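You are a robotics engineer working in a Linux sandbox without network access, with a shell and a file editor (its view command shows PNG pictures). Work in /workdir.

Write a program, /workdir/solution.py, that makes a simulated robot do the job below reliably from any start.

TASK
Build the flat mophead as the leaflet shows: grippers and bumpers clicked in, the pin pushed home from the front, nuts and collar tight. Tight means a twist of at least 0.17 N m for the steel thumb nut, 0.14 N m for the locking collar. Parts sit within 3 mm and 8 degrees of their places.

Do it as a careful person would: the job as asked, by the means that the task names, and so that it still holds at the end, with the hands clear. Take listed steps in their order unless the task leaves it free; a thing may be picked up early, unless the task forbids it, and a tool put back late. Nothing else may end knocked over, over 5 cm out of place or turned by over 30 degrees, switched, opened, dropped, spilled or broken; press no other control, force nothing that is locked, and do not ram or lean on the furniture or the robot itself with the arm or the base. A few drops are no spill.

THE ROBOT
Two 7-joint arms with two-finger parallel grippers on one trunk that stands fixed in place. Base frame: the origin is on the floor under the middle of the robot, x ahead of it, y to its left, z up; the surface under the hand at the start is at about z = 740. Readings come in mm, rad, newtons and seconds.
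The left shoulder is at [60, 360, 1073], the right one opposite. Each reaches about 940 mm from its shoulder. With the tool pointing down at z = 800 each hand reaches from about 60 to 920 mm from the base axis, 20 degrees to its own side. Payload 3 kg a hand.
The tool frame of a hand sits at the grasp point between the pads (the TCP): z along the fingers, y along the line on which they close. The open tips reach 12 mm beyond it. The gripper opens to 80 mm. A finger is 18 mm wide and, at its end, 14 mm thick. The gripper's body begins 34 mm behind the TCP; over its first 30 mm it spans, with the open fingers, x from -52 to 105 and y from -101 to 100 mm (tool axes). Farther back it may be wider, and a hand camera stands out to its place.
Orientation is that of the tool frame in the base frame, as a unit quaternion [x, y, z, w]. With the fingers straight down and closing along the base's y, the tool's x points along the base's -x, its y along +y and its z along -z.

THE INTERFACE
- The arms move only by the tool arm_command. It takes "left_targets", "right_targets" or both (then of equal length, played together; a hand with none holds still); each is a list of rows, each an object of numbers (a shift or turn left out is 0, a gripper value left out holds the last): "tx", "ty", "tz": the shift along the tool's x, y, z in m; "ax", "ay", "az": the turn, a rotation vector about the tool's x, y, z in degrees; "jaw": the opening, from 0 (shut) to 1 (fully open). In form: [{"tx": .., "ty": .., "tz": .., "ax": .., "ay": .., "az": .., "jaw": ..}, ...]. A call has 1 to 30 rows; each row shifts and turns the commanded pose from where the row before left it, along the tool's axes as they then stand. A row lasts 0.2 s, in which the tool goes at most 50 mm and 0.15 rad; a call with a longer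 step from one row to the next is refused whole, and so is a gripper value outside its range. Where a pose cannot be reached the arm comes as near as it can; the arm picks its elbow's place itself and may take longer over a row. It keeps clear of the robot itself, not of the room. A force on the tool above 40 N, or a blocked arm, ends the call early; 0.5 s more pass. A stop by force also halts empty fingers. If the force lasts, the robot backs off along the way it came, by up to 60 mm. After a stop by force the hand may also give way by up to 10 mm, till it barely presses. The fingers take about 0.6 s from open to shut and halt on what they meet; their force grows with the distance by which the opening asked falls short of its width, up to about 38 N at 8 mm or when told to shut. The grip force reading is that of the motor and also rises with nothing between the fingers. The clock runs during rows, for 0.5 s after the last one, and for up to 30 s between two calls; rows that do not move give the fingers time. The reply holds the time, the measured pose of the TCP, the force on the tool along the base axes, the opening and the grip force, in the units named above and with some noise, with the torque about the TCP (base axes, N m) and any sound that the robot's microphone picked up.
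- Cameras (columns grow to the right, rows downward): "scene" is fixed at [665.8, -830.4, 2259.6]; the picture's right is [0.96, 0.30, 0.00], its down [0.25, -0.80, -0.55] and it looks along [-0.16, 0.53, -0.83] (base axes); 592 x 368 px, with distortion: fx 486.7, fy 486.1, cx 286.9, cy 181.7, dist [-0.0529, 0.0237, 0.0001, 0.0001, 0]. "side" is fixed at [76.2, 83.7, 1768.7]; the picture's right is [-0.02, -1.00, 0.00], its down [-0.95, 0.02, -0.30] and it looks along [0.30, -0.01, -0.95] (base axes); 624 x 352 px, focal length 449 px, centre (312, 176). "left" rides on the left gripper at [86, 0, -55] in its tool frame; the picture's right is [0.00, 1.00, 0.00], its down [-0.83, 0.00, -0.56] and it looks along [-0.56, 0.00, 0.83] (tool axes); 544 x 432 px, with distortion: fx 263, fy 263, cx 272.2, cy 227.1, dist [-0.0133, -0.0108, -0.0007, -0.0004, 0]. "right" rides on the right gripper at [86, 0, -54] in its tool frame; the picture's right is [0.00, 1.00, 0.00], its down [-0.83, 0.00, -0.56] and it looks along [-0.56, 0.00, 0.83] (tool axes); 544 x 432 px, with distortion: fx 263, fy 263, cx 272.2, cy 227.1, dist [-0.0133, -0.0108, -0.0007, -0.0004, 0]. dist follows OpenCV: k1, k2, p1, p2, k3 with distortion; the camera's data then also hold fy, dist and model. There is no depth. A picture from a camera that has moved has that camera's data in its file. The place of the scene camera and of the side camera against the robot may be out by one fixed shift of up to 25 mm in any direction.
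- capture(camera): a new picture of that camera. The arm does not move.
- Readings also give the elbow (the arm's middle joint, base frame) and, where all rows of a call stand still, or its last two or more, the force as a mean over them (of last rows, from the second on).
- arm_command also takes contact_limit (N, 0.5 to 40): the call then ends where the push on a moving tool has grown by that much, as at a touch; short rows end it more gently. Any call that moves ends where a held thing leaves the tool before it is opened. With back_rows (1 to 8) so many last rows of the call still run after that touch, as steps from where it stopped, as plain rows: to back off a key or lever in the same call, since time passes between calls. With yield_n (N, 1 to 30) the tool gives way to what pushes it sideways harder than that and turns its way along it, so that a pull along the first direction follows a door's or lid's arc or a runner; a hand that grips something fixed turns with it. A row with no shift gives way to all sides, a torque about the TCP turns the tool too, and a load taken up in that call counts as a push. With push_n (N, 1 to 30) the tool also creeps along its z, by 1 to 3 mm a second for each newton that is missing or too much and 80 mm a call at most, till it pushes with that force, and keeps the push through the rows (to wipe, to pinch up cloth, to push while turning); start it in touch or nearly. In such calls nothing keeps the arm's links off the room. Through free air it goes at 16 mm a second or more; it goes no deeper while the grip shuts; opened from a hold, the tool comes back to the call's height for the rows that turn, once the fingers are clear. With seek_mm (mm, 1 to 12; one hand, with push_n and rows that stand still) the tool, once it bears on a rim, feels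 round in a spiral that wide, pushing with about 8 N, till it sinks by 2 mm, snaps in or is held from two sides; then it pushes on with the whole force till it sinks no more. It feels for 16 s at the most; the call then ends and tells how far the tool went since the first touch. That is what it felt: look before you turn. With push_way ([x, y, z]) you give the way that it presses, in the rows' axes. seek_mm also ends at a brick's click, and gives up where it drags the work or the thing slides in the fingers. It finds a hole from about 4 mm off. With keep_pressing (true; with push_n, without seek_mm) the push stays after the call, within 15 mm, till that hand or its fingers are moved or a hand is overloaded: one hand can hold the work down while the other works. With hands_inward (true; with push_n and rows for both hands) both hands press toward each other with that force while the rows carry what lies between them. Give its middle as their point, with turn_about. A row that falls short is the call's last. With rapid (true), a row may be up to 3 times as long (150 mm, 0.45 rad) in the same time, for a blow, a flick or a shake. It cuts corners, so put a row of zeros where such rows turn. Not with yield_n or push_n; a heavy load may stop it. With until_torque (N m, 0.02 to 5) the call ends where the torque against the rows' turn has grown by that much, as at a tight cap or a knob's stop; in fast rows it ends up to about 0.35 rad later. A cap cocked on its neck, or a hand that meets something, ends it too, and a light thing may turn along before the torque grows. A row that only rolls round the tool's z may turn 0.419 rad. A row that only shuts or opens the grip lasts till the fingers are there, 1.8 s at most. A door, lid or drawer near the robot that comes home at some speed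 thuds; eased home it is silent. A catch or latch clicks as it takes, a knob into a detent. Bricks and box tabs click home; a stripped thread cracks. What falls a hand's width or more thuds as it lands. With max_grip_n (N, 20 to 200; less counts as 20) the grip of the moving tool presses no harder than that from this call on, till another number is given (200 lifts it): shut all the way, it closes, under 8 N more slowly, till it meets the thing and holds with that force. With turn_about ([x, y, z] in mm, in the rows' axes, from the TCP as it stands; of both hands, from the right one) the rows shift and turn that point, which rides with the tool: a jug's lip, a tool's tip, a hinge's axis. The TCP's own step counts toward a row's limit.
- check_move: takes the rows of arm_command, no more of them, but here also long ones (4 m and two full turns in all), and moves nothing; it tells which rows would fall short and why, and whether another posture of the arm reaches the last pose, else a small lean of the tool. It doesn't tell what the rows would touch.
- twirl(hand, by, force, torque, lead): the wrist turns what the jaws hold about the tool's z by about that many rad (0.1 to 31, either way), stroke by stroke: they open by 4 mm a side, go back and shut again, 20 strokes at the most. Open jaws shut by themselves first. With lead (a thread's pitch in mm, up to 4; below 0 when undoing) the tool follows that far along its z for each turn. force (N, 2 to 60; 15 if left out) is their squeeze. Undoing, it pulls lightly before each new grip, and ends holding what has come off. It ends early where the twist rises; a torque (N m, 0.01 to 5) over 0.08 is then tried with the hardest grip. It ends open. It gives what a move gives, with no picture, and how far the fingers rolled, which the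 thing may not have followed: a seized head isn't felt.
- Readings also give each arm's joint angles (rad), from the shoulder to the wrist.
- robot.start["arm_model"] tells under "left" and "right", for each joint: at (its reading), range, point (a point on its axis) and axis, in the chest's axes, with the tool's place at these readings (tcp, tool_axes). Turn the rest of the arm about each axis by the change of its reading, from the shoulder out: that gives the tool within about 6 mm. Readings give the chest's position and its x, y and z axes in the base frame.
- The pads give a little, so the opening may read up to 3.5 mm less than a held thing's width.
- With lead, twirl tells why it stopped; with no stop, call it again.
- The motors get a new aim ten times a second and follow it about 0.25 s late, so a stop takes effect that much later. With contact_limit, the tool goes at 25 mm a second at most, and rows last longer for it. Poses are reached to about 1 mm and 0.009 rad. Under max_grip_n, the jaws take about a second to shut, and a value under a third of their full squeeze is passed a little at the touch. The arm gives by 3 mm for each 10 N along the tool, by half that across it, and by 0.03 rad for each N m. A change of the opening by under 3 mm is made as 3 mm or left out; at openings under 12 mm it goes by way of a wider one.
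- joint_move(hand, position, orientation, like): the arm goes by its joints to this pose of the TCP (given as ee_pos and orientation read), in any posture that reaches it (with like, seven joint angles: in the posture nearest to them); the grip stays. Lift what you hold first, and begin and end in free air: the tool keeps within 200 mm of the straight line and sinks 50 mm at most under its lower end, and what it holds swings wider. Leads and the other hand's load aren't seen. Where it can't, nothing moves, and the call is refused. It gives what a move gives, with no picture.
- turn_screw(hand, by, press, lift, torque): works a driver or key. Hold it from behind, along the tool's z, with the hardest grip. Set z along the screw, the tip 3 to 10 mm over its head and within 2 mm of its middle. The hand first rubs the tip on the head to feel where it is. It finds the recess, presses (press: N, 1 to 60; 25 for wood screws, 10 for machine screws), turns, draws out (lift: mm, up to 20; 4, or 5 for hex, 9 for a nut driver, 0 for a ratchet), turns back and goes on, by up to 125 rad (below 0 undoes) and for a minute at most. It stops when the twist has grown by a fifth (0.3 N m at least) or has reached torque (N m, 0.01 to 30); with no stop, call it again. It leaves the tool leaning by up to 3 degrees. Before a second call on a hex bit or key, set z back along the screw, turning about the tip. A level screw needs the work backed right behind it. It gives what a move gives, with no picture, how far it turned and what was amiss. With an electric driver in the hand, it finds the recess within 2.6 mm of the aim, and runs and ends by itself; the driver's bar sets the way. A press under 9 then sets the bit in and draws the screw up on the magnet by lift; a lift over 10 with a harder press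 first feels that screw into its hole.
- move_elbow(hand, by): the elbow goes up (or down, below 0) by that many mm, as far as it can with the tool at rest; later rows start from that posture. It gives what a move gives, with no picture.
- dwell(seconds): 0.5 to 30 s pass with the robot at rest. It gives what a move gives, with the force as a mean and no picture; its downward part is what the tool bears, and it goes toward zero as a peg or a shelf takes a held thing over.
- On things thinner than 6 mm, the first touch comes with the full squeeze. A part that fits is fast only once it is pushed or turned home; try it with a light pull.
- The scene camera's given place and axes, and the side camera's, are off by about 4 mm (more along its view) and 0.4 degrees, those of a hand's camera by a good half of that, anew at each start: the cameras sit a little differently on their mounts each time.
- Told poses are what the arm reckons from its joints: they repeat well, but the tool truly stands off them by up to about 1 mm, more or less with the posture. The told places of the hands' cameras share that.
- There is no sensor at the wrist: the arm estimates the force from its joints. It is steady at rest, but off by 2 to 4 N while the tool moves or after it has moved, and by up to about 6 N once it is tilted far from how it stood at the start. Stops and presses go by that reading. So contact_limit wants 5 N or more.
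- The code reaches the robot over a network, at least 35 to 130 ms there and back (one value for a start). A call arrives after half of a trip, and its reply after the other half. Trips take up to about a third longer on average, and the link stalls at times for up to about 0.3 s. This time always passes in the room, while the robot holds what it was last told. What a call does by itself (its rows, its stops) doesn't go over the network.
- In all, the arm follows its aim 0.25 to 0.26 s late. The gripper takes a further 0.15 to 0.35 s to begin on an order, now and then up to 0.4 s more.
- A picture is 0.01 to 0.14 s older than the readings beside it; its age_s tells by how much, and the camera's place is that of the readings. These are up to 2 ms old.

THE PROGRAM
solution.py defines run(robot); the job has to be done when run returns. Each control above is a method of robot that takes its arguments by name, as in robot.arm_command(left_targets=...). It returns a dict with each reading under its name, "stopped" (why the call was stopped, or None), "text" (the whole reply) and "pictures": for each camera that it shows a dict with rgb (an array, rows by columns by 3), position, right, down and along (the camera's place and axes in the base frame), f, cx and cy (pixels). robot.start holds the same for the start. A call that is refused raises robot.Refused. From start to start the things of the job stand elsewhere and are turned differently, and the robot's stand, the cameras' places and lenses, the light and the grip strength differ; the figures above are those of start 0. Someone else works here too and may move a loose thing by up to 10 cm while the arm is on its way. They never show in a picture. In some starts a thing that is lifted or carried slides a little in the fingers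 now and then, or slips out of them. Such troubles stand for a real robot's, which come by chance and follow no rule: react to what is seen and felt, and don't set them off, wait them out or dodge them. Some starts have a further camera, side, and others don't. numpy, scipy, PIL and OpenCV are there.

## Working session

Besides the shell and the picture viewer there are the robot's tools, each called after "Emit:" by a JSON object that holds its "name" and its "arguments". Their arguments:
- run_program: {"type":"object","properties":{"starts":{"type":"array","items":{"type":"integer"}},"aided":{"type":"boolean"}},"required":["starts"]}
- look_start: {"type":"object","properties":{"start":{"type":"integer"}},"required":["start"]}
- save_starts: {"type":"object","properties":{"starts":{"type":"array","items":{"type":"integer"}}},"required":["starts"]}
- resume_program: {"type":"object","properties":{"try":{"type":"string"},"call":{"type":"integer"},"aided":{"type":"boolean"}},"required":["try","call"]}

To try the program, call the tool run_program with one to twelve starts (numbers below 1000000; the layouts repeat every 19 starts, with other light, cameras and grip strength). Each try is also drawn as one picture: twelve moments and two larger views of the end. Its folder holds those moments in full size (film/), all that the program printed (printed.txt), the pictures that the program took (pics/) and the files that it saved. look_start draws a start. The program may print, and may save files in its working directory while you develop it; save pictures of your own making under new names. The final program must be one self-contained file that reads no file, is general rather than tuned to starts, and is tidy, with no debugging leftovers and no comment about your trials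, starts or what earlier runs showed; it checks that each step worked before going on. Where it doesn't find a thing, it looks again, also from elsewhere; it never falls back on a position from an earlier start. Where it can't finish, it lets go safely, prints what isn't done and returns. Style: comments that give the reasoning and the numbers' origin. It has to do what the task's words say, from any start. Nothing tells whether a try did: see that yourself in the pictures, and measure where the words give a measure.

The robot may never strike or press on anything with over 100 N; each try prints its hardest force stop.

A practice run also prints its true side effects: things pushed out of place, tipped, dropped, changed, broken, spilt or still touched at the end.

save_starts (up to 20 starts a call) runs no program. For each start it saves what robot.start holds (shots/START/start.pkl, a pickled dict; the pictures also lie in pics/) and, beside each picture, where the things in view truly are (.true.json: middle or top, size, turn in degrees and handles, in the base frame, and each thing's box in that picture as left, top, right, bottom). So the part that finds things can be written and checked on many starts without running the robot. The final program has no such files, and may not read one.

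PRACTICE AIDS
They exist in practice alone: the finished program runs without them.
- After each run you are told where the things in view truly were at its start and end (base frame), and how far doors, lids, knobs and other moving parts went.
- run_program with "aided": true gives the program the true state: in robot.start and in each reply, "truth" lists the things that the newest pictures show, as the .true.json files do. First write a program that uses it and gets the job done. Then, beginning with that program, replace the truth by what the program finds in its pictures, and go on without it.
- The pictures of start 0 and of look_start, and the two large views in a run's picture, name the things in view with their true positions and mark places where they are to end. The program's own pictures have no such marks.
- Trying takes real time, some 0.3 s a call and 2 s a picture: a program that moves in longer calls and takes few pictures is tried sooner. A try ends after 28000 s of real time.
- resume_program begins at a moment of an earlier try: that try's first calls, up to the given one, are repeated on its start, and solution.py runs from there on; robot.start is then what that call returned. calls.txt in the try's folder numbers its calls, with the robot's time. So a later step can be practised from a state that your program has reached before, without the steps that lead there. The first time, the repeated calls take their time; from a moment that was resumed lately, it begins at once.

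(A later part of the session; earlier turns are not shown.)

View /workdir/pics/sides0.png

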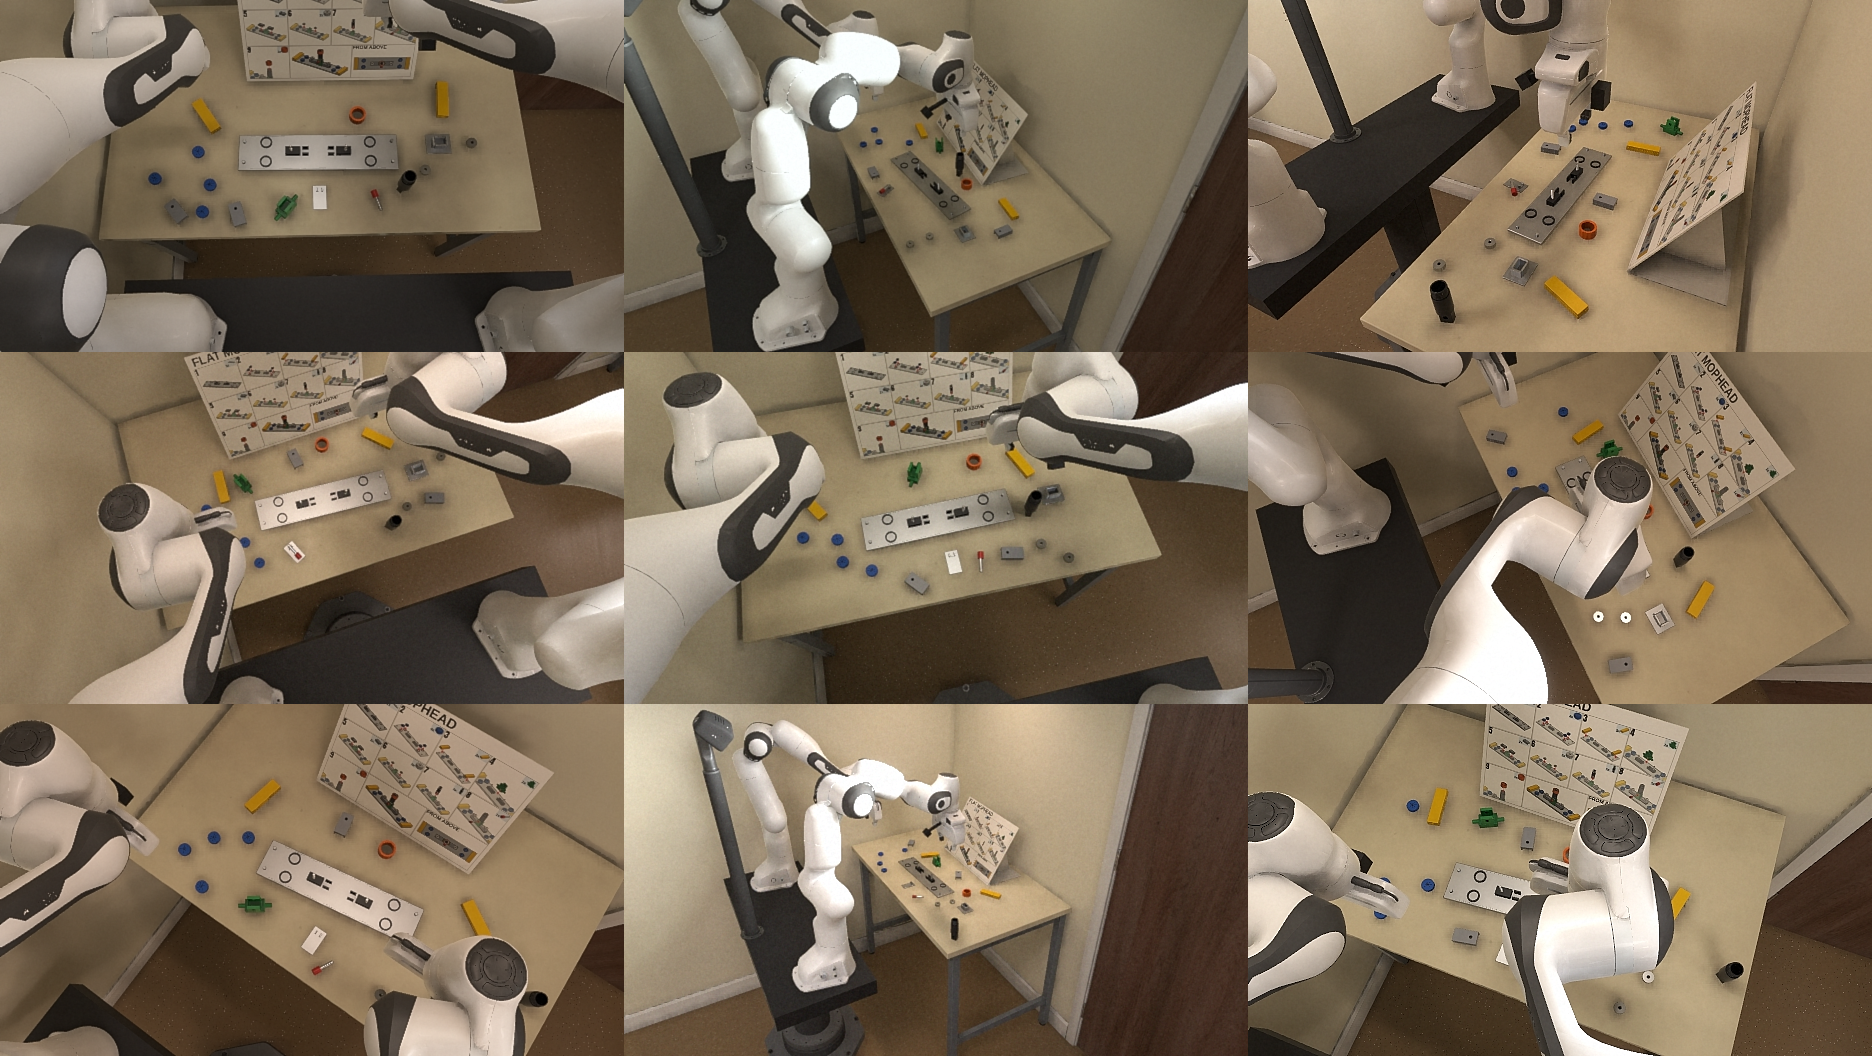

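View /workdir/pics/sides1.png

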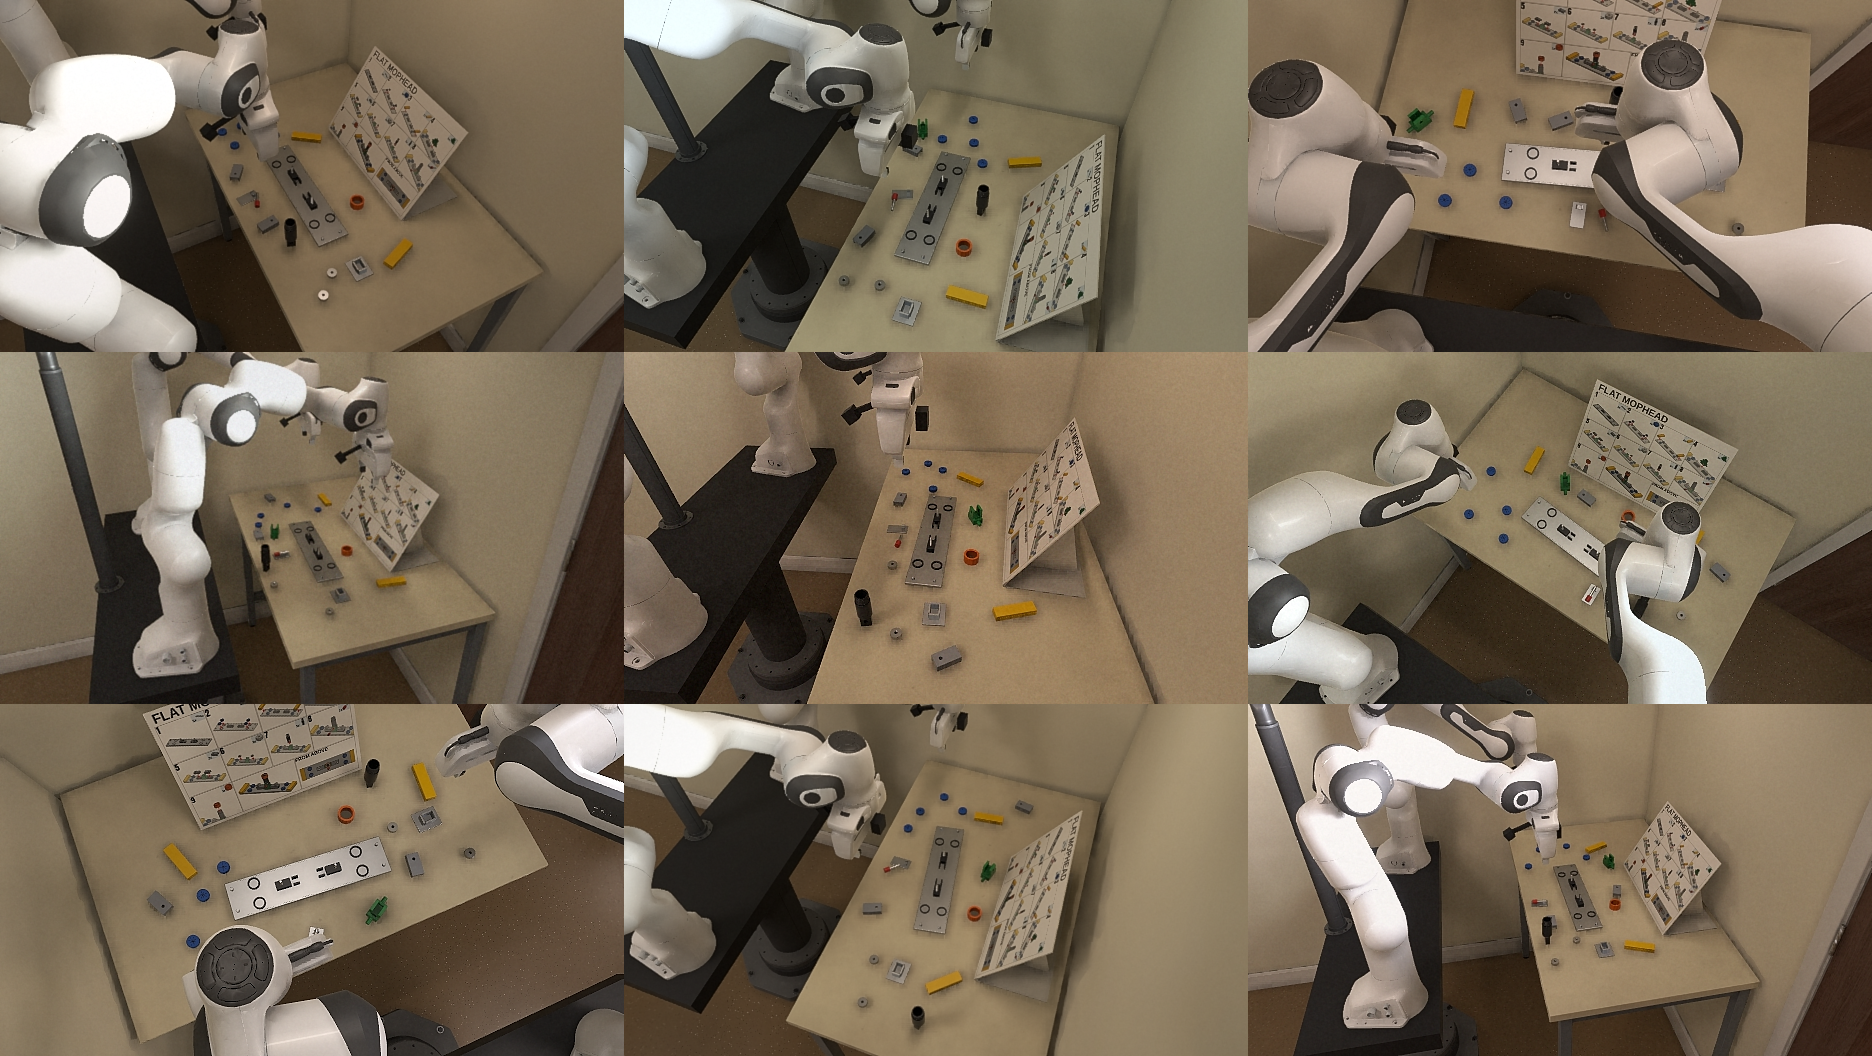

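```bash
mkdir -p /workdir/dev; cd /workdir; cat > dev/base0.py <<'EOF'
import numpy as np, cv2, pickle, json
from scipy.spatial.transform import Rotation as Rot

def Rz(a): return Rot.from_euler('z', a, degrees=True).as_matrix()
def Ry(a): return Rot.from_euler('y', a, degrees=True).as_matrix()
def Rx(a): return Rot.from_euler('x', a, degrees=True).as_matrix()
DOWN = np.diag([-1.0, 1.0, -1.0])
def down(yaw=0.0, tilt=0.0):
    """tilt>0: fingers point away from the camera's side"""
    return Rz(yaw) @ Ry(-tilt) @ DOWN

class Bot:
    def __init__(s, robot):
        s.r = robot; s.last = robot.start; s.n = 0
    def pos(s, h): return np.array(s.last[h + '_ee_pos'], float)
    def rot(s, h): return Rot.from_quat(s.last[h + '_orientation']).as_matrix()
    def call(s, name, **kw):
        rep = getattr(s.r, name)(**kw)
        if 'left_ee_pos' in rep: s.last = rep
        return rep
    def rows(s, p0, R0, p1, R1, step=45.0, turn=0.14, jaw=None):
        rv = Rot.from_matrix(R0.T @ R1).as_rotvec()
        n = int(max(1, np.ceil(np.linalg.norm(p1 - p0) / step), np.ceil(np.linalg.norm(rv) / turn)))
        out = []; R = R0
        for i in range(n):
            t = R.T @ (p1 - p0) / n / 1000; a = np.degrees(rv / n)
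            row = dict(tx=t[0], ty=t[1], tz=t[2], ax=a[0], ay=a[1], az=a[2])
            row = {k: float(v) for k, v in row.items()}
            if jaw is not None: row['jaw'] = float(jaw)
            out.append(row); R = R @ Rot.from_rotvec(rv / n).as_matrix()
        return out
    def move(s, h, p, R=None, step=45.0, jaw=None, still=0, **kw):
        R = s.rot(h) if R is None else R
        rows = s.rows(s.pos(h), s.rot(h), np.array(p, float), R, step, jaw=jaw) + [{'tx': 0.0}] * still
        while rows:
            rep = s.call('arm_command', **{h + '_targets': rows[:30]}, **kw); rows = rows[30:]
            if rep['stopped']: print('STOPPED', rep['stopped']); break
        err = s.pos(h) - p
        print(h, 'move', np.round(p, 1), 'err', err.round(2), 'rot', np.degrees(Rot.from_matrix(s.rot(h) @ R.T).as_rotvec()).round(2), 'F', s.last[h + '_ft_force'], 't', s.last['time_s'])
        return rep
    def jaw(s, h, mm, **kw):
        rep = s.call('arm_command', **{h + '_targets': [{'jaw': mm / 80.0}]}, **kw)
        print(h, 'jaw', mm, '->', rep[h + '_grip_width'], rep[h + '_gripper_force'], rep['stopped'])
        return rep
    def shot(s, cam, name=None):
        rep = s.call('capture', camera=cam)
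        pic = rep['pictures'][cam]
        if name:
            d = dict(pic); d['truth'] = rep.get('truth'); d['read'] = {k: v for k, v in s.last.items() if k not in ('pictures', 'text', 'truth', 'arm_model')}
            pickle.dump(d, open(name + '.pkl', 'wb'))
        return pic
    def campose(s, cam_at, R):
        return np.array(cam_at, float) - R @ np.array([86.0, 0, -55])
EOF
cat dev/base0.py > solution.py; cat >> solution.py <<'EOF'

def run(robot):
    b = Bot(robot)
    print(robot.start.get('truth'))
    h = 'right'
    R = down(0, 29)
    along = R @ np.array([-0.56, 0, 0.83])
    c = np.array([714., 25, 873]); up = np.array([0.45, 0, 0.89]); side = np.array([0, 1., 0])
    r = b.move(h, [520, -115, 1044], DOWN)
    print(r['text']); print(list(r.keys()), list(r['pictures']))
    b.move(h, b.campose(c - along * 290, R), R)
    b.shot(h, 'leaf_all')
    for i, u in enumerate([70, -10, -85]):
        for j, v in enumerate([150, 50, -50, -150]):
            b.move(h, b.campose(c + up * (u + 12) + side * v - along * 140, R), R)
            b.shot(h, f'leaf_{i}{j}')
    r = robot.capture(camera='right'); print(r['text'], list(r.keys()))
EOF
```

```text
(no output)
```

Emit:
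{"name": "run_program", "arguments": {"starts": [0], "aided": true}}

```text
start 0: the program ran to its end; ended at 22 s after 28 calls; force stops 0; side effects: none; picture: runs/002_start0/film.png
truly, at the start (base frame, mm): bare mop frame middle [452.0, 61.0, 766.0], turned -91.0 degrees; saddle clamp middle [314.0, 389.0, 748.0], turned 39.0 degrees; saddle clamp middle [305.0, 249.0, 748.0], turned 17.0 degrees; swivel fork middle [318.0, 138.0, 762.0], turned -41.0 degrees; pole socket middle [361.0, -133.0, 788.0], turned 131.0 degrees; pivot pin middle [331.0, -73.0, 747.0], turned 109.0 degrees; cloth gripper middle [394.0, 444.0, 747.0], turned 74.0 degrees; cloth gripper middle [376.0, 315.0, 747.0], turned 101.0 degrees; cloth gripper middle [312.0, 329.0, 747.0], turned -178.0 degrees; cloth gripper middle [458.0, 347.0, 747.0], turned 117.0 degrees; end bumper middle [553.0, 333.0, 748.0], turned 123.0 degrees; steel thumb nut middle [402.0, -190.0, 747.0], turned 62.0 degrees; end bumper middle [586.0, -251.0, 748.0], turned -95.0 degrees; steel thumb nut middle [468.0, -308.0, 747.0], turned -82.0 degrees; locking collar middle [545.0, -37.0, 751.0], turned 72.0 degrees; leaflet middle [743.0, 25.0, 873.0], turned -90.0 degrees
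truly, at the end (base frame, mm): bare mop frame middle [452.0, 61.0, 766.0], turned -91.0 degrees; saddle clamp middle [314.0, 389.0, 748.0], turned 39.0 degrees; saddle clamp middle [305.0, 249.0, 748.0], turned 17.0 degrees; swivel fork middle [318.0, 138.0, 762.0], turned -41.0 degrees; pole socket middle [361.0, -133.0, 788.0], turned 131.0 degrees; pivot pin middle [331.0, -73.0, 747.0], turned 109.0 degrees; cloth gripper middle [394.0, 444.0, 747.0], turned 74.0 degrees; cloth gripper middle [376.0, 315.0, 747.0], turned 101.0 degrees; cloth gripper middle [312.0, 329.0, 747.0], turned -178.0 degrees; cloth gripper middle [458.0, 347.0, 747.0], turned 117.0 degrees; end bumper middle [553.0, 333.0, 748.0], turned 123.0 degrees; steel thumb nut middle [402.0, -190.0, 747.0], turned 62.0 degrees; end bumper middle [586.0, -251.0, 748.0], turned -95.0 degrees; steel thumb nut middle [468.0, -308.0, 747.0], turned -82.0 degrees; locking collar middle [545.0, -37.0, 751.0], turned 72.0 degrees; leaflet middle [743.0, 25.0, 873.0], turned -90.0 degrees
0.03, 0.01]
left_grip_width: 80.1
left_gripper_force: 0.0
left_joint angles: [-0.01, -0.138, 0.005, 2.445, 0.002, 0.836, -0.003]
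left_elbow: [97.9, 360.0, 1396.9]
right_ee_pos: [520.0, -115.1, 1043.7]
right_orientation: [0.0, 1.0, 0.0, 0.002]
right_ft_force: [-0.5, -1.2, -0.1]
right_moment: [0.01, -0.13, -0.09]
right_grip_width: 80.1
right_gripper_force: 0.1
right_joint angles: [0.367, -0.052, 0.122, 2.204, 0.007, 0.986, 0.483]
right_elbow: [117.0, -327.0, 1393.0]
right joints allow a turn about the tool's z of: [1.571, -4.014]
chest position: [0.4, -0.0, 1073.1]
chest axes: [[1.0, 0.0, -0.0003], [0.0, 1.0, 0.0], [0.0003, 0.0, 1.0]]
['stopped', 'text', 'time_s', 'left_ee_pos', 'left_orientation', 'left_ft_force', 'left_moment', 'left_grip_width', 'left_gripper_force', 'left_joint angles', 'left_elbow', 'right_ee_pos', 'right_orientation', 'right_ft_force', 'right_moment', 'right_grip_width', 'right_gripper_force', 'right_joint angles', 'right_elbow', "right joints allow a turn about the tool's z of", 'chest position', 'chest axes', 'truth', 'pictures'] []
right move [557.1  25.  998.4] err [-0.45 -0.4  -0.58] rot [0.11 0.4  0.03] F [0.4, -0.3, 0.7] t 2.5
right move [ 727.9  175.  1003.2] err [0.72 0.   0.81] rot [ 0.03 -0.07 -0.11] F [-0.8, 0.0, 1.0] t 4.6
right move [ 727.9   75.  1003.2] err [-1.08  0.1   0.11] rot [-0.03 -0.32  0.11] F [-0.3, -0.8, 0.2] t 5.8
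right move [ 727.9  -25.  1003.2] err [-0.08  0.7   0.71] rot [-0.03  0.04  0.11] F [0.3, -1.3, 0.6] t 7.1
right move [ 727.9 -125.  1003.2] err [ 0.42 -0.8   0.01] rot [ 0.03  0.04 -0.11] F [-0.2, -1.1, 0.8] t 8.4
right move [691.9 175.  932. ] err [ 0.32  0.6  -0.89] rot [-0.11  0.15 -0.5 ] F [0.0, -1.5, 0.6] t 10.5
right move [691.9  75.  932. ] err [0.82 0.   0.71] rot [ 0.05 -0.07  0.25] F [0.6, -0.7, 1.3] t 11.8
right move [691.9 -25.  932. ] err [-0.28 -0.3  -0.79] rot [-0.06  0.04  0.22] F [-0.5, -1.2, 1.0] t 13.2
right move [ 691.9 -125.   932. ] err [-0.28  0.8   0.41] rot [ 0.14 -0.07  0.39] F [0.5, 0.3, 0.1] t 14.4
right move [658.1 175.  865.2] err [ 2.97 -0.6  -0.54] rot [-0.19  0.04 -0.64] F [0.2, -0.9, 2.2] t 16.4
right move [658.1  75.  865.2] err [ 0.17  1.   -0.04] rot [-0.03  0.15  0.11] F [-0.1, -0.2, 0.4] t 18.4
right move [658.1 -25.  865.2] err [ 0.57 -1.1  -0.74] rot [ 0.05 -0.07  0.25] F [0.0, -1.2, 0.7] t 20.4
right move [ 658.1 -125.   865.2] err [-0.83 -0.5  -0.44] rot [ 0.03  0.04 -0.11] F [0.4, -0.1, 0.7] t 21.7
taken ['stopped', 'text', 'taken', 'truth', 'pictures']
```

```bash
cd /workdir; ls runs/002_start0 runs/002_start0/pics | head -70; head -c 1500 runs/002_start0/calls.txt; head -c 1200 runs/002_start0/printed.txt; python3 -c "
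import cv2,pickle,numpy as np
def L(n): return cv2.rotate(pickle.load(open('runs/002_start0/'+n+'.pkl','rb'))['rgb'][:,:,::-1].copy(),cv2.ROTATE_180)
cv2.imwrite('pics/leaf_all.png',cv2.resize(L('leaf_all'),None,fx=2.5,fy=2.5,interpolation=cv2.INTER_CUBIC))
for i in range(3):
    ims=[cv2.resize(L(f'leaf_{i}{j}')[90:400,110:440],None,fx=2.4,fy=2.4,interpolation=cv2.INTER_CUBIC) for j in range(4)]
    cv2.imwrite(f'pics/leaf_{i}.png',np.vstack([np.hstack(ims[:2]),np.hstack(ims[2:])]))
"
```

```text
runs/002_start0:
calls.txt
film
film.png
leaf_00.pkl
leaf_01.pkl
leaf_02.pkl
leaf_03.pkl
leaf_10.pkl
leaf_11.pkl
leaf_12.pkl
leaf_13.pkl
leaf_20.pkl
leaf_21.pkl
leaf_22.pkl
leaf_23.pkl
leaf_all.pkl
pics
printed.txt
solution.py

runs/002_start0/pics:
000_left.json
000_left.png
000_right.json
000_right.png
000_scene.json
000_scene.png
000_side.json
000_side.png
003_right.json
003_right.png
005_right.json
005_right.png
008_right.json
008_right.png
010_right.json
010_right.png
012_right.json
012_right.png
014_right.json
014_right.png
017_right.json
017_right.png
019_right.json
019_right.png
021_right.json
021_right.png
023_right.json
023_right.png
026_right.json
026_right.png
028_right.json
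028_right.png
030_right.json
030_right.png
031_right.json
031_right.png
1 1.0 s arm_command
2 2.5 s arm_command
3 2.6 s capture
4 4.6 s arm_command
5 4.7 s capture
6 5.8 s arm_command
7 5.9 s capture
8 7.1 s arm_command
9 7.1 s capture
10 8.4 s arm_command
11 8.5 s capture
12 10.5 s arm_command
13 10.5 s capture
14 11.8 s arm_command
15 11.9 s capture
16 13.2 s arm_command
17 13.2 s capture
18 14.4 s arm_command
19 14.5 s capture
20 16.4 s arm_command
21 16.5 s capture
22 18.4 s arm_command
23 18.5 s capture
24 20.4 s arm_command
25 20.5 s capture
26 21.7 s arm_command
27 21.7 s capture
28 21.8 s capture
[{'name': 'bare mop frame', 'centre': [452.0, 61.0, 766.0], 'size': [380.0, 90.0, 52.0], 'yaw': -91.0, 'tilt': 0, 'foot_top_z': [740.0, 791.0]}, {'name': 'saddle clamp', 'centre': [314.0, 389.0, 748.0], 'size': [53.0, 29.0, 17.0], 'yaw': 39.0, 'tilt': 0, 'foot_top_z': [740.0, 757.0]}, {'name': 'saddle clamp', 'centre': [305.0, 249.0, 748.0], 'size': [53.0, 29.0, 17.0], 'yaw': 17.0, 'tilt': 0, 'foot_top_z': [740.0, 757.0]}, {'name': 'swivel fork', 'centre': [318.0, 138.0, 762.0], 'size': [76.0, 29.0, 45.0], 'yaw': -41.0, 'tilt': 0, 'foot_top_z': [740.0, 785.0]}, {'name': 'pole socket', 'centre': [361.0, -133.0, 788.0], 'size': [32.0, 32.0, 96.0], 'yaw': 131.0, 'tilt': 0, 'foot_top_z': [740.0, 836.0]}, {'name': 'pivot pin', 'centre': [331.0, -73.0, 747.0], 'size': [15.0, 51.0, 15.0], 'yaw': 109.0, 'tilt': 6, 'foot_top_z': [736.0, 757.0]}, {'name': 'cloth gripper', 'centre': [394.0, 444.0, 747.0], 'size': [29.0, 29.0, 15.0], 'yaw': 74.0, 'tilt': 0, 'foot_top_z': [740.0, 755.0]}, {'name': 'cloth gripper', 'centre': [376.0, 315.0, 747.0], 'size': [29.0, 29.0, 15.0], 'yaw': 101.0, 'tilt': 0, 'foot_top_z': [740.0, 755.0]}, {'name': 'cloth gripper', 'centre': [312.0, 329.0, 747.0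], 'size':
```

View /workdir/pics/leaf_all.png

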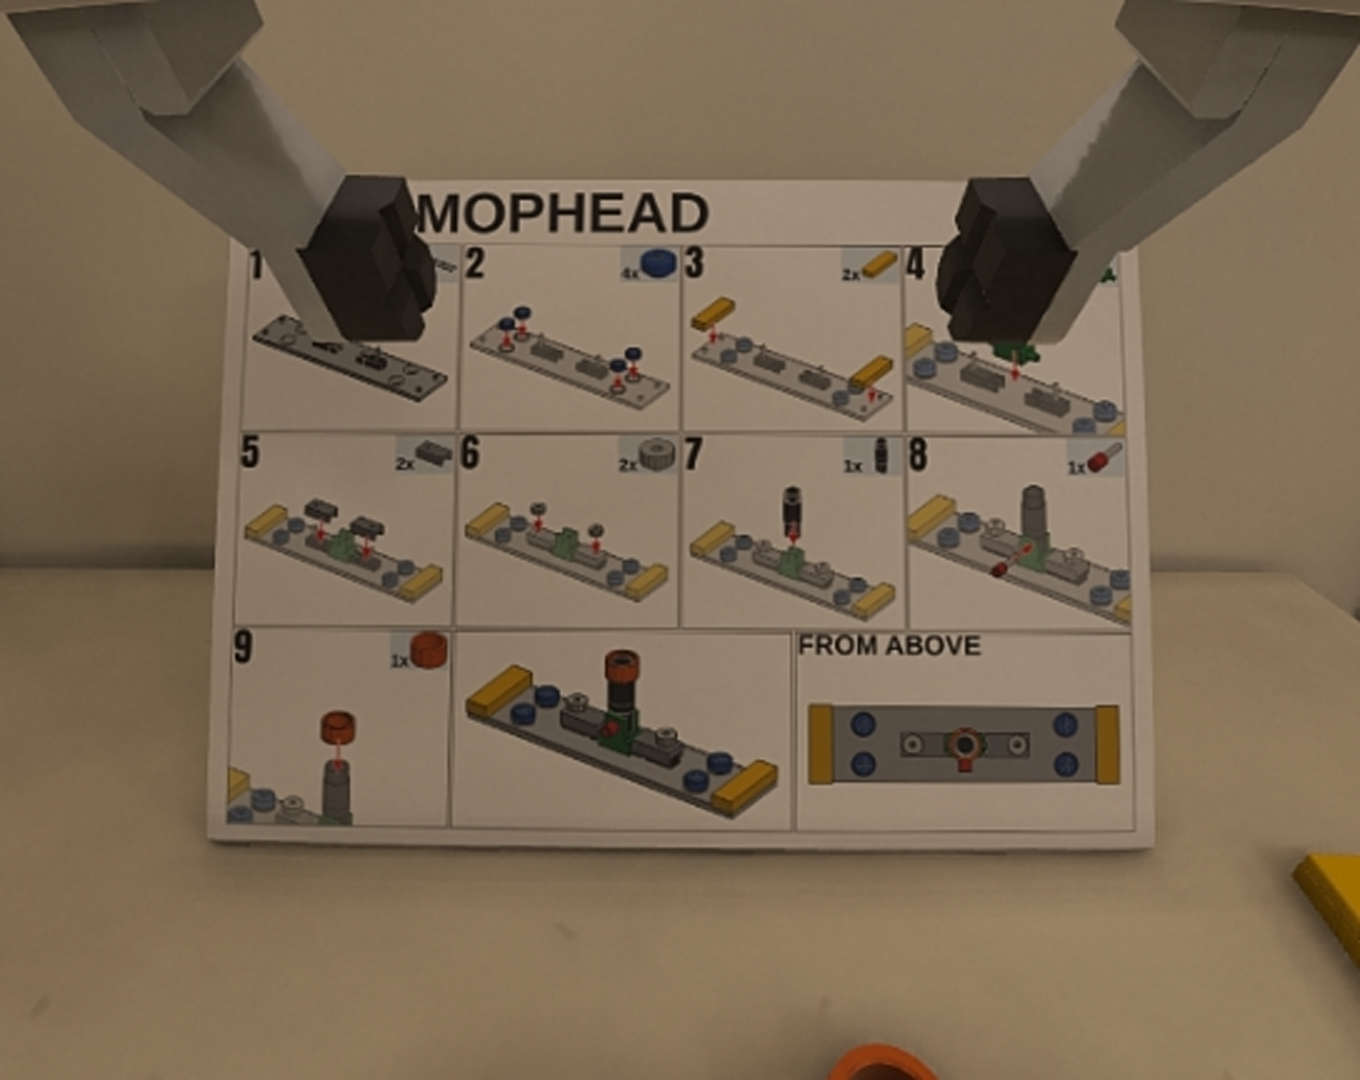

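View /workdir/pics/leaf_0.png

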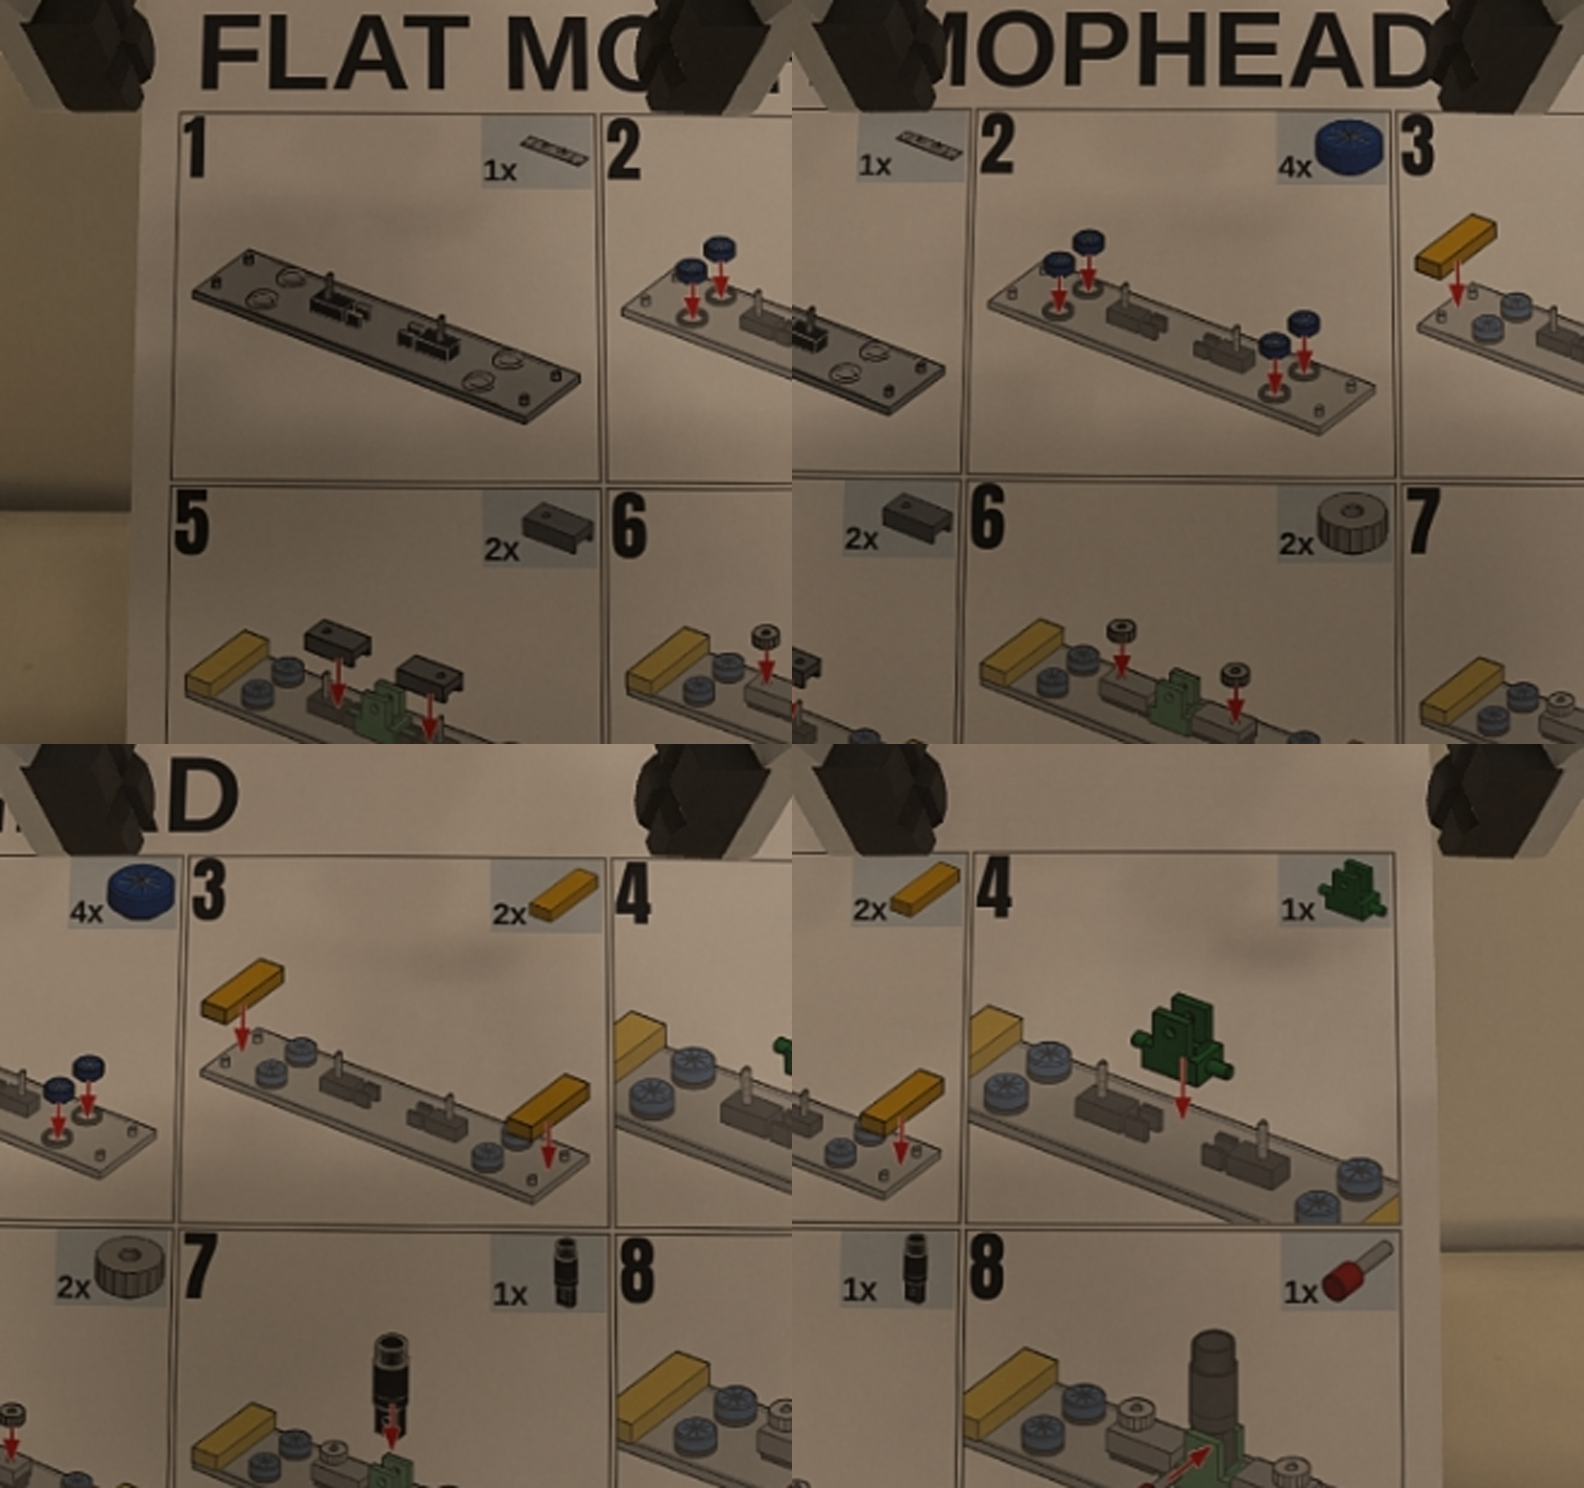

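View /workdir/pics/leaf_2.png

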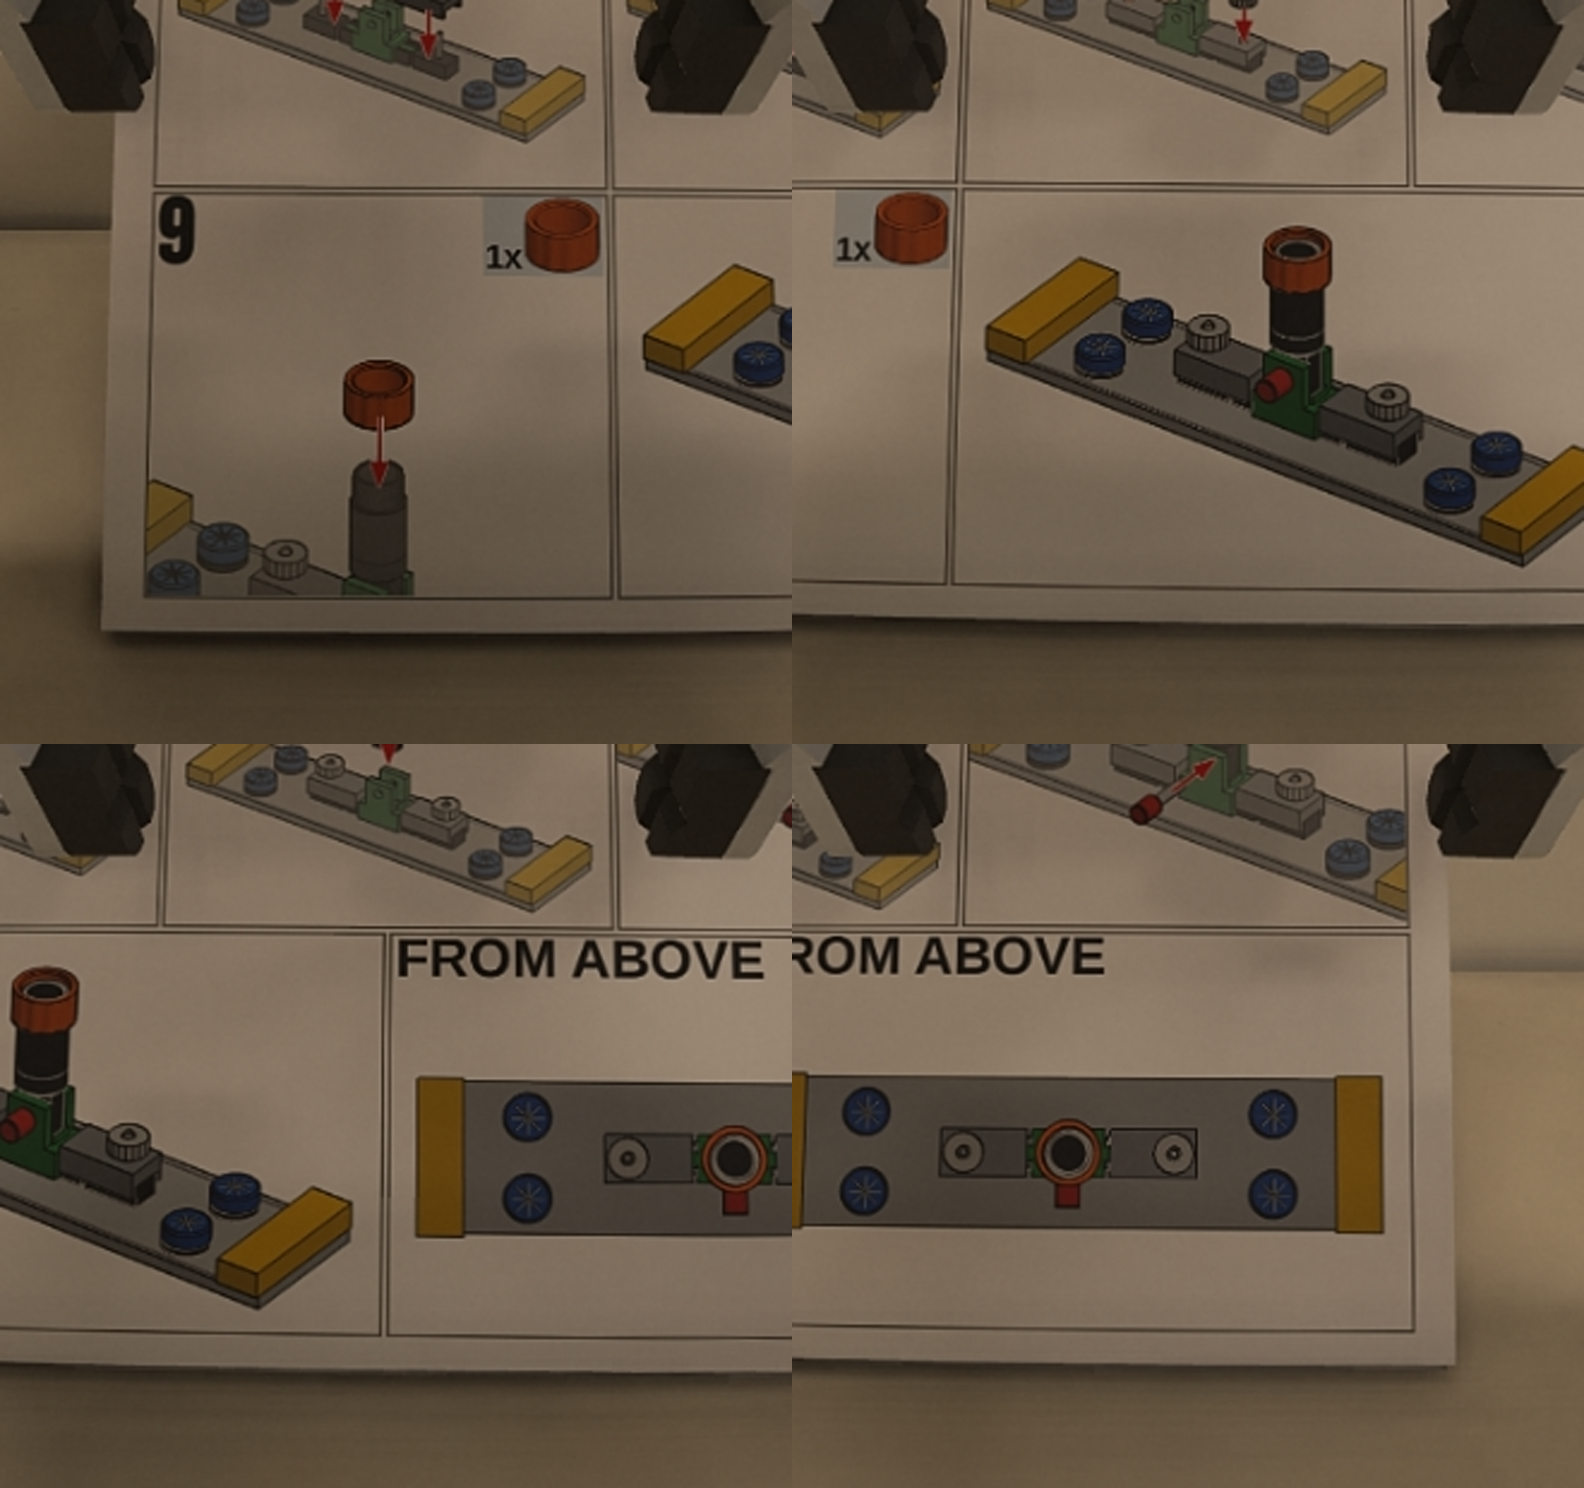

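```bash
cd /workdir; cat dev/base0.py > solution.py; cat >> solution.py <<'EOF'

def run(robot):
    b = Bot(robot)
    def look(h, c, yaw, tilt, d, name):
        R = down(yaw, tilt)
        along = R @ np.array([-0.56, 0, 0.83])
        p = b.campose(np.array(c) - along * d, R)
        q = b.pos(h)
        if np.linalg.norm(q[:2] - p[:2]) > 60:
            b.move(h, [q[0], q[1], max(q[2], 890)])
            b.move(h, [p[0], p[1], max(p[2], 890)], R)
        b.move(h, p, R, still=2)
        b.shot(h, name)
    h = 'right'
    b.move(h, [500, -150, 950], DOWN)
    look(h, [452, 61, 750], 0, -34, 300, 'frame_top')
    look(h, [452, 5, 760], 0, -34, 150, 'cradle_top')
    look(h, [452, 20, 760], 0, 10, 130, 'cradle_front')
    look(h, [452, 0, 760], -60, 10, 130, 'cradle_side')
    look(h, [452, -90, 750], 0, 0, 130, 'end_front')
    look(h, [452, -90, 750], 0, -34, 150, 'end_top')
    look(h, [545, -37, 751], 0, 0, 130, 'collar')
    look(h, [468, -308, 747], 0, 0, 130, 'nut')
    look(h, [475, -230, 751], 0, 0, 130, 'stand')
    look(h, [475, -230, 751], 0, -34, 150, 'stand_top')
    look(h, [586, -251, 748], 0, 0, 140, 'bumper')
    look(h, [361, -133, 788], 41, 25, 150, 'socket_a')
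    look(h, [361, -133, 788], -49, 25, 150, 'socket_b')
    look(h, [361, -133, 830], 0, -34, 150, 'socket_top')
    look(h, [331, -73, 747], 60, 0, 130, 'pin')
    look(h, [331, 60, 747], 0, 0, 130, 'rest')
    look(h, [331, 60, 747], 0, -34, 150, 'rest_top')
    b.move(h, [450, -250, 950], DOWN)
    h = 'left'
    look(h, [318, 138, 762], 49, 15, 130, 'fork_a')
    look(h, [318, 138, 762], -41, 15, 130, 'fork_b')
    look(h, [318, 138, 762], 49, -34, 150, 'fork_top')
    look(h, [305, 249, 748], 17, 10, 130, 'clamp_a')
    look(h, [305, 249, 748], 17, -34, 150, 'clamp_top')
    look(h, [458, 347, 747], 0, 10, 130, 'gripper')
    b.move(h, [450, 350, 950], DOWN)
EOF
```

```text
(no output)
```

Emit:
{"name": "run_program", "arguments": {"starts": [0]}}

```text
start 0: the program ran to its end; ended at 84 s after 77 calls; force stops 0; side effects: none; picture: runs/003_start0/film.png
truly, at the start (base frame, mm): bare mop frame middle [452.0, 61.0, 766.0], turned -91.0 degrees; saddle clamp middle [314.0, 389.0, 748.0], turned 39.0 degrees; saddle clamp middle [305.0, 249.0, 748.0], turned 17.0 degrees; swivel fork middle [318.0, 138.0, 762.0], turned -41.0 degrees; pole socket middle [361.0, -133.0, 788.0], turned 131.0 degrees; pivot pin middle [331.0, -73.0, 747.0], turned 109.0 degrees; cloth gripper middle [394.0, 444.0, 747.0], turned 74.0 degrees; cloth gripper middle [376.0, 315.0, 747.0], turned 101.0 degrees; cloth gripper middle [312.0, 329.0, 747.0], turned -178.0 degrees; cloth gripper middle [458.0, 347.0, 747.0], turned 117.0 degrees; end bumper middle [553.0, 333.0, 748.0], turned 123.0 degrees; steel thumb nut middle [402.0, -190.0, 747.0], turned 62.0 degrees; end bumper middle [586.0, -251.0, 748.0], turned -95.0 degrees; steel thumb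 nut middle [468.0, -308.0, 747.0], turned -82.0 degrees; locking collar middle [545.0, -37.0, 751.0], turned 72.0 degrees; leaflet middle [743.0, 25.0, 873.0], turned -90.0 degrees
truly, at the end (base frame, mm): bare mop frame middle [452.0, 61.0, 766.0], turned -91.0 degrees; saddle clamp middle [314.0, 389.0, 748.0], turned 39.0 degrees; saddle clamp middle [305.0, 249.0, 748.0], turned 17.0 degrees; swivel fork middle [318.0, 138.0, 762.0], turned -41.0 degrees; pole socket middle [361.0, -133.0, 788.0], turned 131.0 degrees; pivot pin middle [331.0, -73.0, 747.0], turned 109.0 degrees; cloth gripper middle [394.0, 444.0, 747.0], turned 74.0 degrees; cloth gripper middle [376.0, 315.0, 747.0], turned 101.0 degrees; cloth gripper middle [312.0, 329.0, 747.0], turned -178.0 degrees; cloth gripper middle [458.0, 347.0, 747.0], turned 117.0 degrees; end bumper middle [553.0, 333.0, 748.0], turned 123.0 degrees; steel thumb nut middle [402.0, -190.0, 747.0], turned 62.0 degrees; end bumper middle [676.0, -266.0, 748.0], turned -96.0 degrees; steel thumb nut middle [468.0, -308.0, 747.0], turned -82.0 degrees; locking collar middle [545.0, -37.0, 751.0], turned 72.0 degrees; socket stand middle [470.0, -230.0, 751.0], turned -90.0 degrees
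ght move [ 401.5 -133.   886.5] err [ 0.28 -0.3   0.  ] rot [ 0.22  0.44 -0.07] F [1.4, -0.1, 2.7] t 49.8
right move [ 401.8 -133.3  890. ] err [-0.2  0.1 -0.5] rot [0. 0. 0.] F [1.8, -0.3, 2.4] t 50.6
right move [337.6 -61.6 890. ] err [ 0.   -0.13  0.5 ] rot [-0.06  0.1   0.26] F [0.2, 0.4, 1.6] t 53.0
right move [337.6 -61.6 799.9] err [ 0.6  -0.33 -0.4 ] rot [-0.08 -0.31  0.26] F [-0.7, 0.4, 0.8] t 54.8
right move [338.2 -61.9 890. ] err [ 0.2 -0.5 -0.3] rot [ 0.16 -0.04  0.  ] F [1.0, -1.4, 0.6] t 56.2
right move [344.2  60.  890. ] err [0.7 0.2 0. ] rot [-0.11  0.34 -0.69] F [0.0, -1.2, 2.6] t 58.4
right move [344.2  60.  799.9] err [-0.1  0.3 -0.4] rot [0.23 0.   0.11] F [-0.7, -1.2, 1.7] t 59.9
right move [371.5  60.  803.5] err [ 0.08 -0.2   0.6 ] rot [-0.01 -0.28  0.36] F [-0.1, 0.5, 2.8] t 61.9
right move [ 450 -250  950] err [-0.5  0.2  1. ] rot [-0.11  0.46 -0.23] F [-1.1, 0.4, 0.8] t 64.2
left move [526.1 361.5 993.3] err [0.  0.1 0. ] rot [0. 0. 0.] F [0.1, -0.7, -0.7] t 65.0
left move [317.4 137.3 890. ] err [-0.98  0.31 -0.5 ] rot [ 0.08 -0.51  0.1 ] F [-0.7, 0.4, -0.5] t 67.2
left move [317.4 137.3 816.5] err [0.12 0.01 0.19] rot [ 0.    0.24 -0.03] F [-0.4, -0.5, -0.8] t 69.2
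left move [317.3 138.6 816.5] err [-0.29 -0.02  0.69] rot [-0.12  0.07 -0.13] F [-0.1, -0.1, -1.1] t 72.6
left move [344.6 168.6 818.5] err [-20.78 -21.38  -2.9 ] rot [  2.7  -39.85 -61.35] F [-0.8, 0.1, -0.8] t 74.3
left move [323.8 147.2 890. ] err [ -0.3   1.2 -71. ] rot [-0.51 -0.28 -0.11] F [0.8, 0.5, -0.7] t 75.1
left move [308.6 250.1 890. ] err [ 11.95 -90.01 -65.  ] rot [ -8.22   5.39 -31.69] F [-0.1, 0.0, -0.6] t 75.9
left move [308.6 250.1 802.4] err [  6.75 -43.11  11.21] rot [ -3.81   2.59 -15.22] F [0.0, 0.8, -0.3] t 77.0
left move [315.4 207.  890. ] err [  0.   -0.3 -76.3] rot [ 0.01 -0.   -0.11] F [-0.1, 0.7, -0.5] t 77.9
left move [343.8 260.8 890. ] err [-28.95 -53.15 -75.4 ] rot [  3.52 -40.89 -13.41] F [-0.2, 0.1, -1.1] t 78.6
left move [343.8 260.8 804.5] err [-28.05 -51.05   8.4 ] rot [  3.08 -40.01 -12.86] F [-0.2, -0.9, -0.3] t 79.4
left move [315.7 209.8 890. ] err [ -0.3   0.7 -73. ] rot [-0.45 -0.12 -0.02] F [0.3, -0.8, 0.9] t 80.2
left move [461.8 347.  890. ] err [-95.41 -87.7  -48.5 ] rot [-3.18  1.97  0.87] F [-0.9, -1.1, 0.4] t 81.2
left move [461.8 347.  801.4] err [-0.71  0.9  -0.49] rot [0.34 0.02 0.03] F [0.3, -0.6, -0.1] t 82.9
left move [450 350 950] err [   7.9   -2.  -118.1] rot [ 0.23 -8.6   0.11] F [-0.7, 0.0, -0.1] t 83.7
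```

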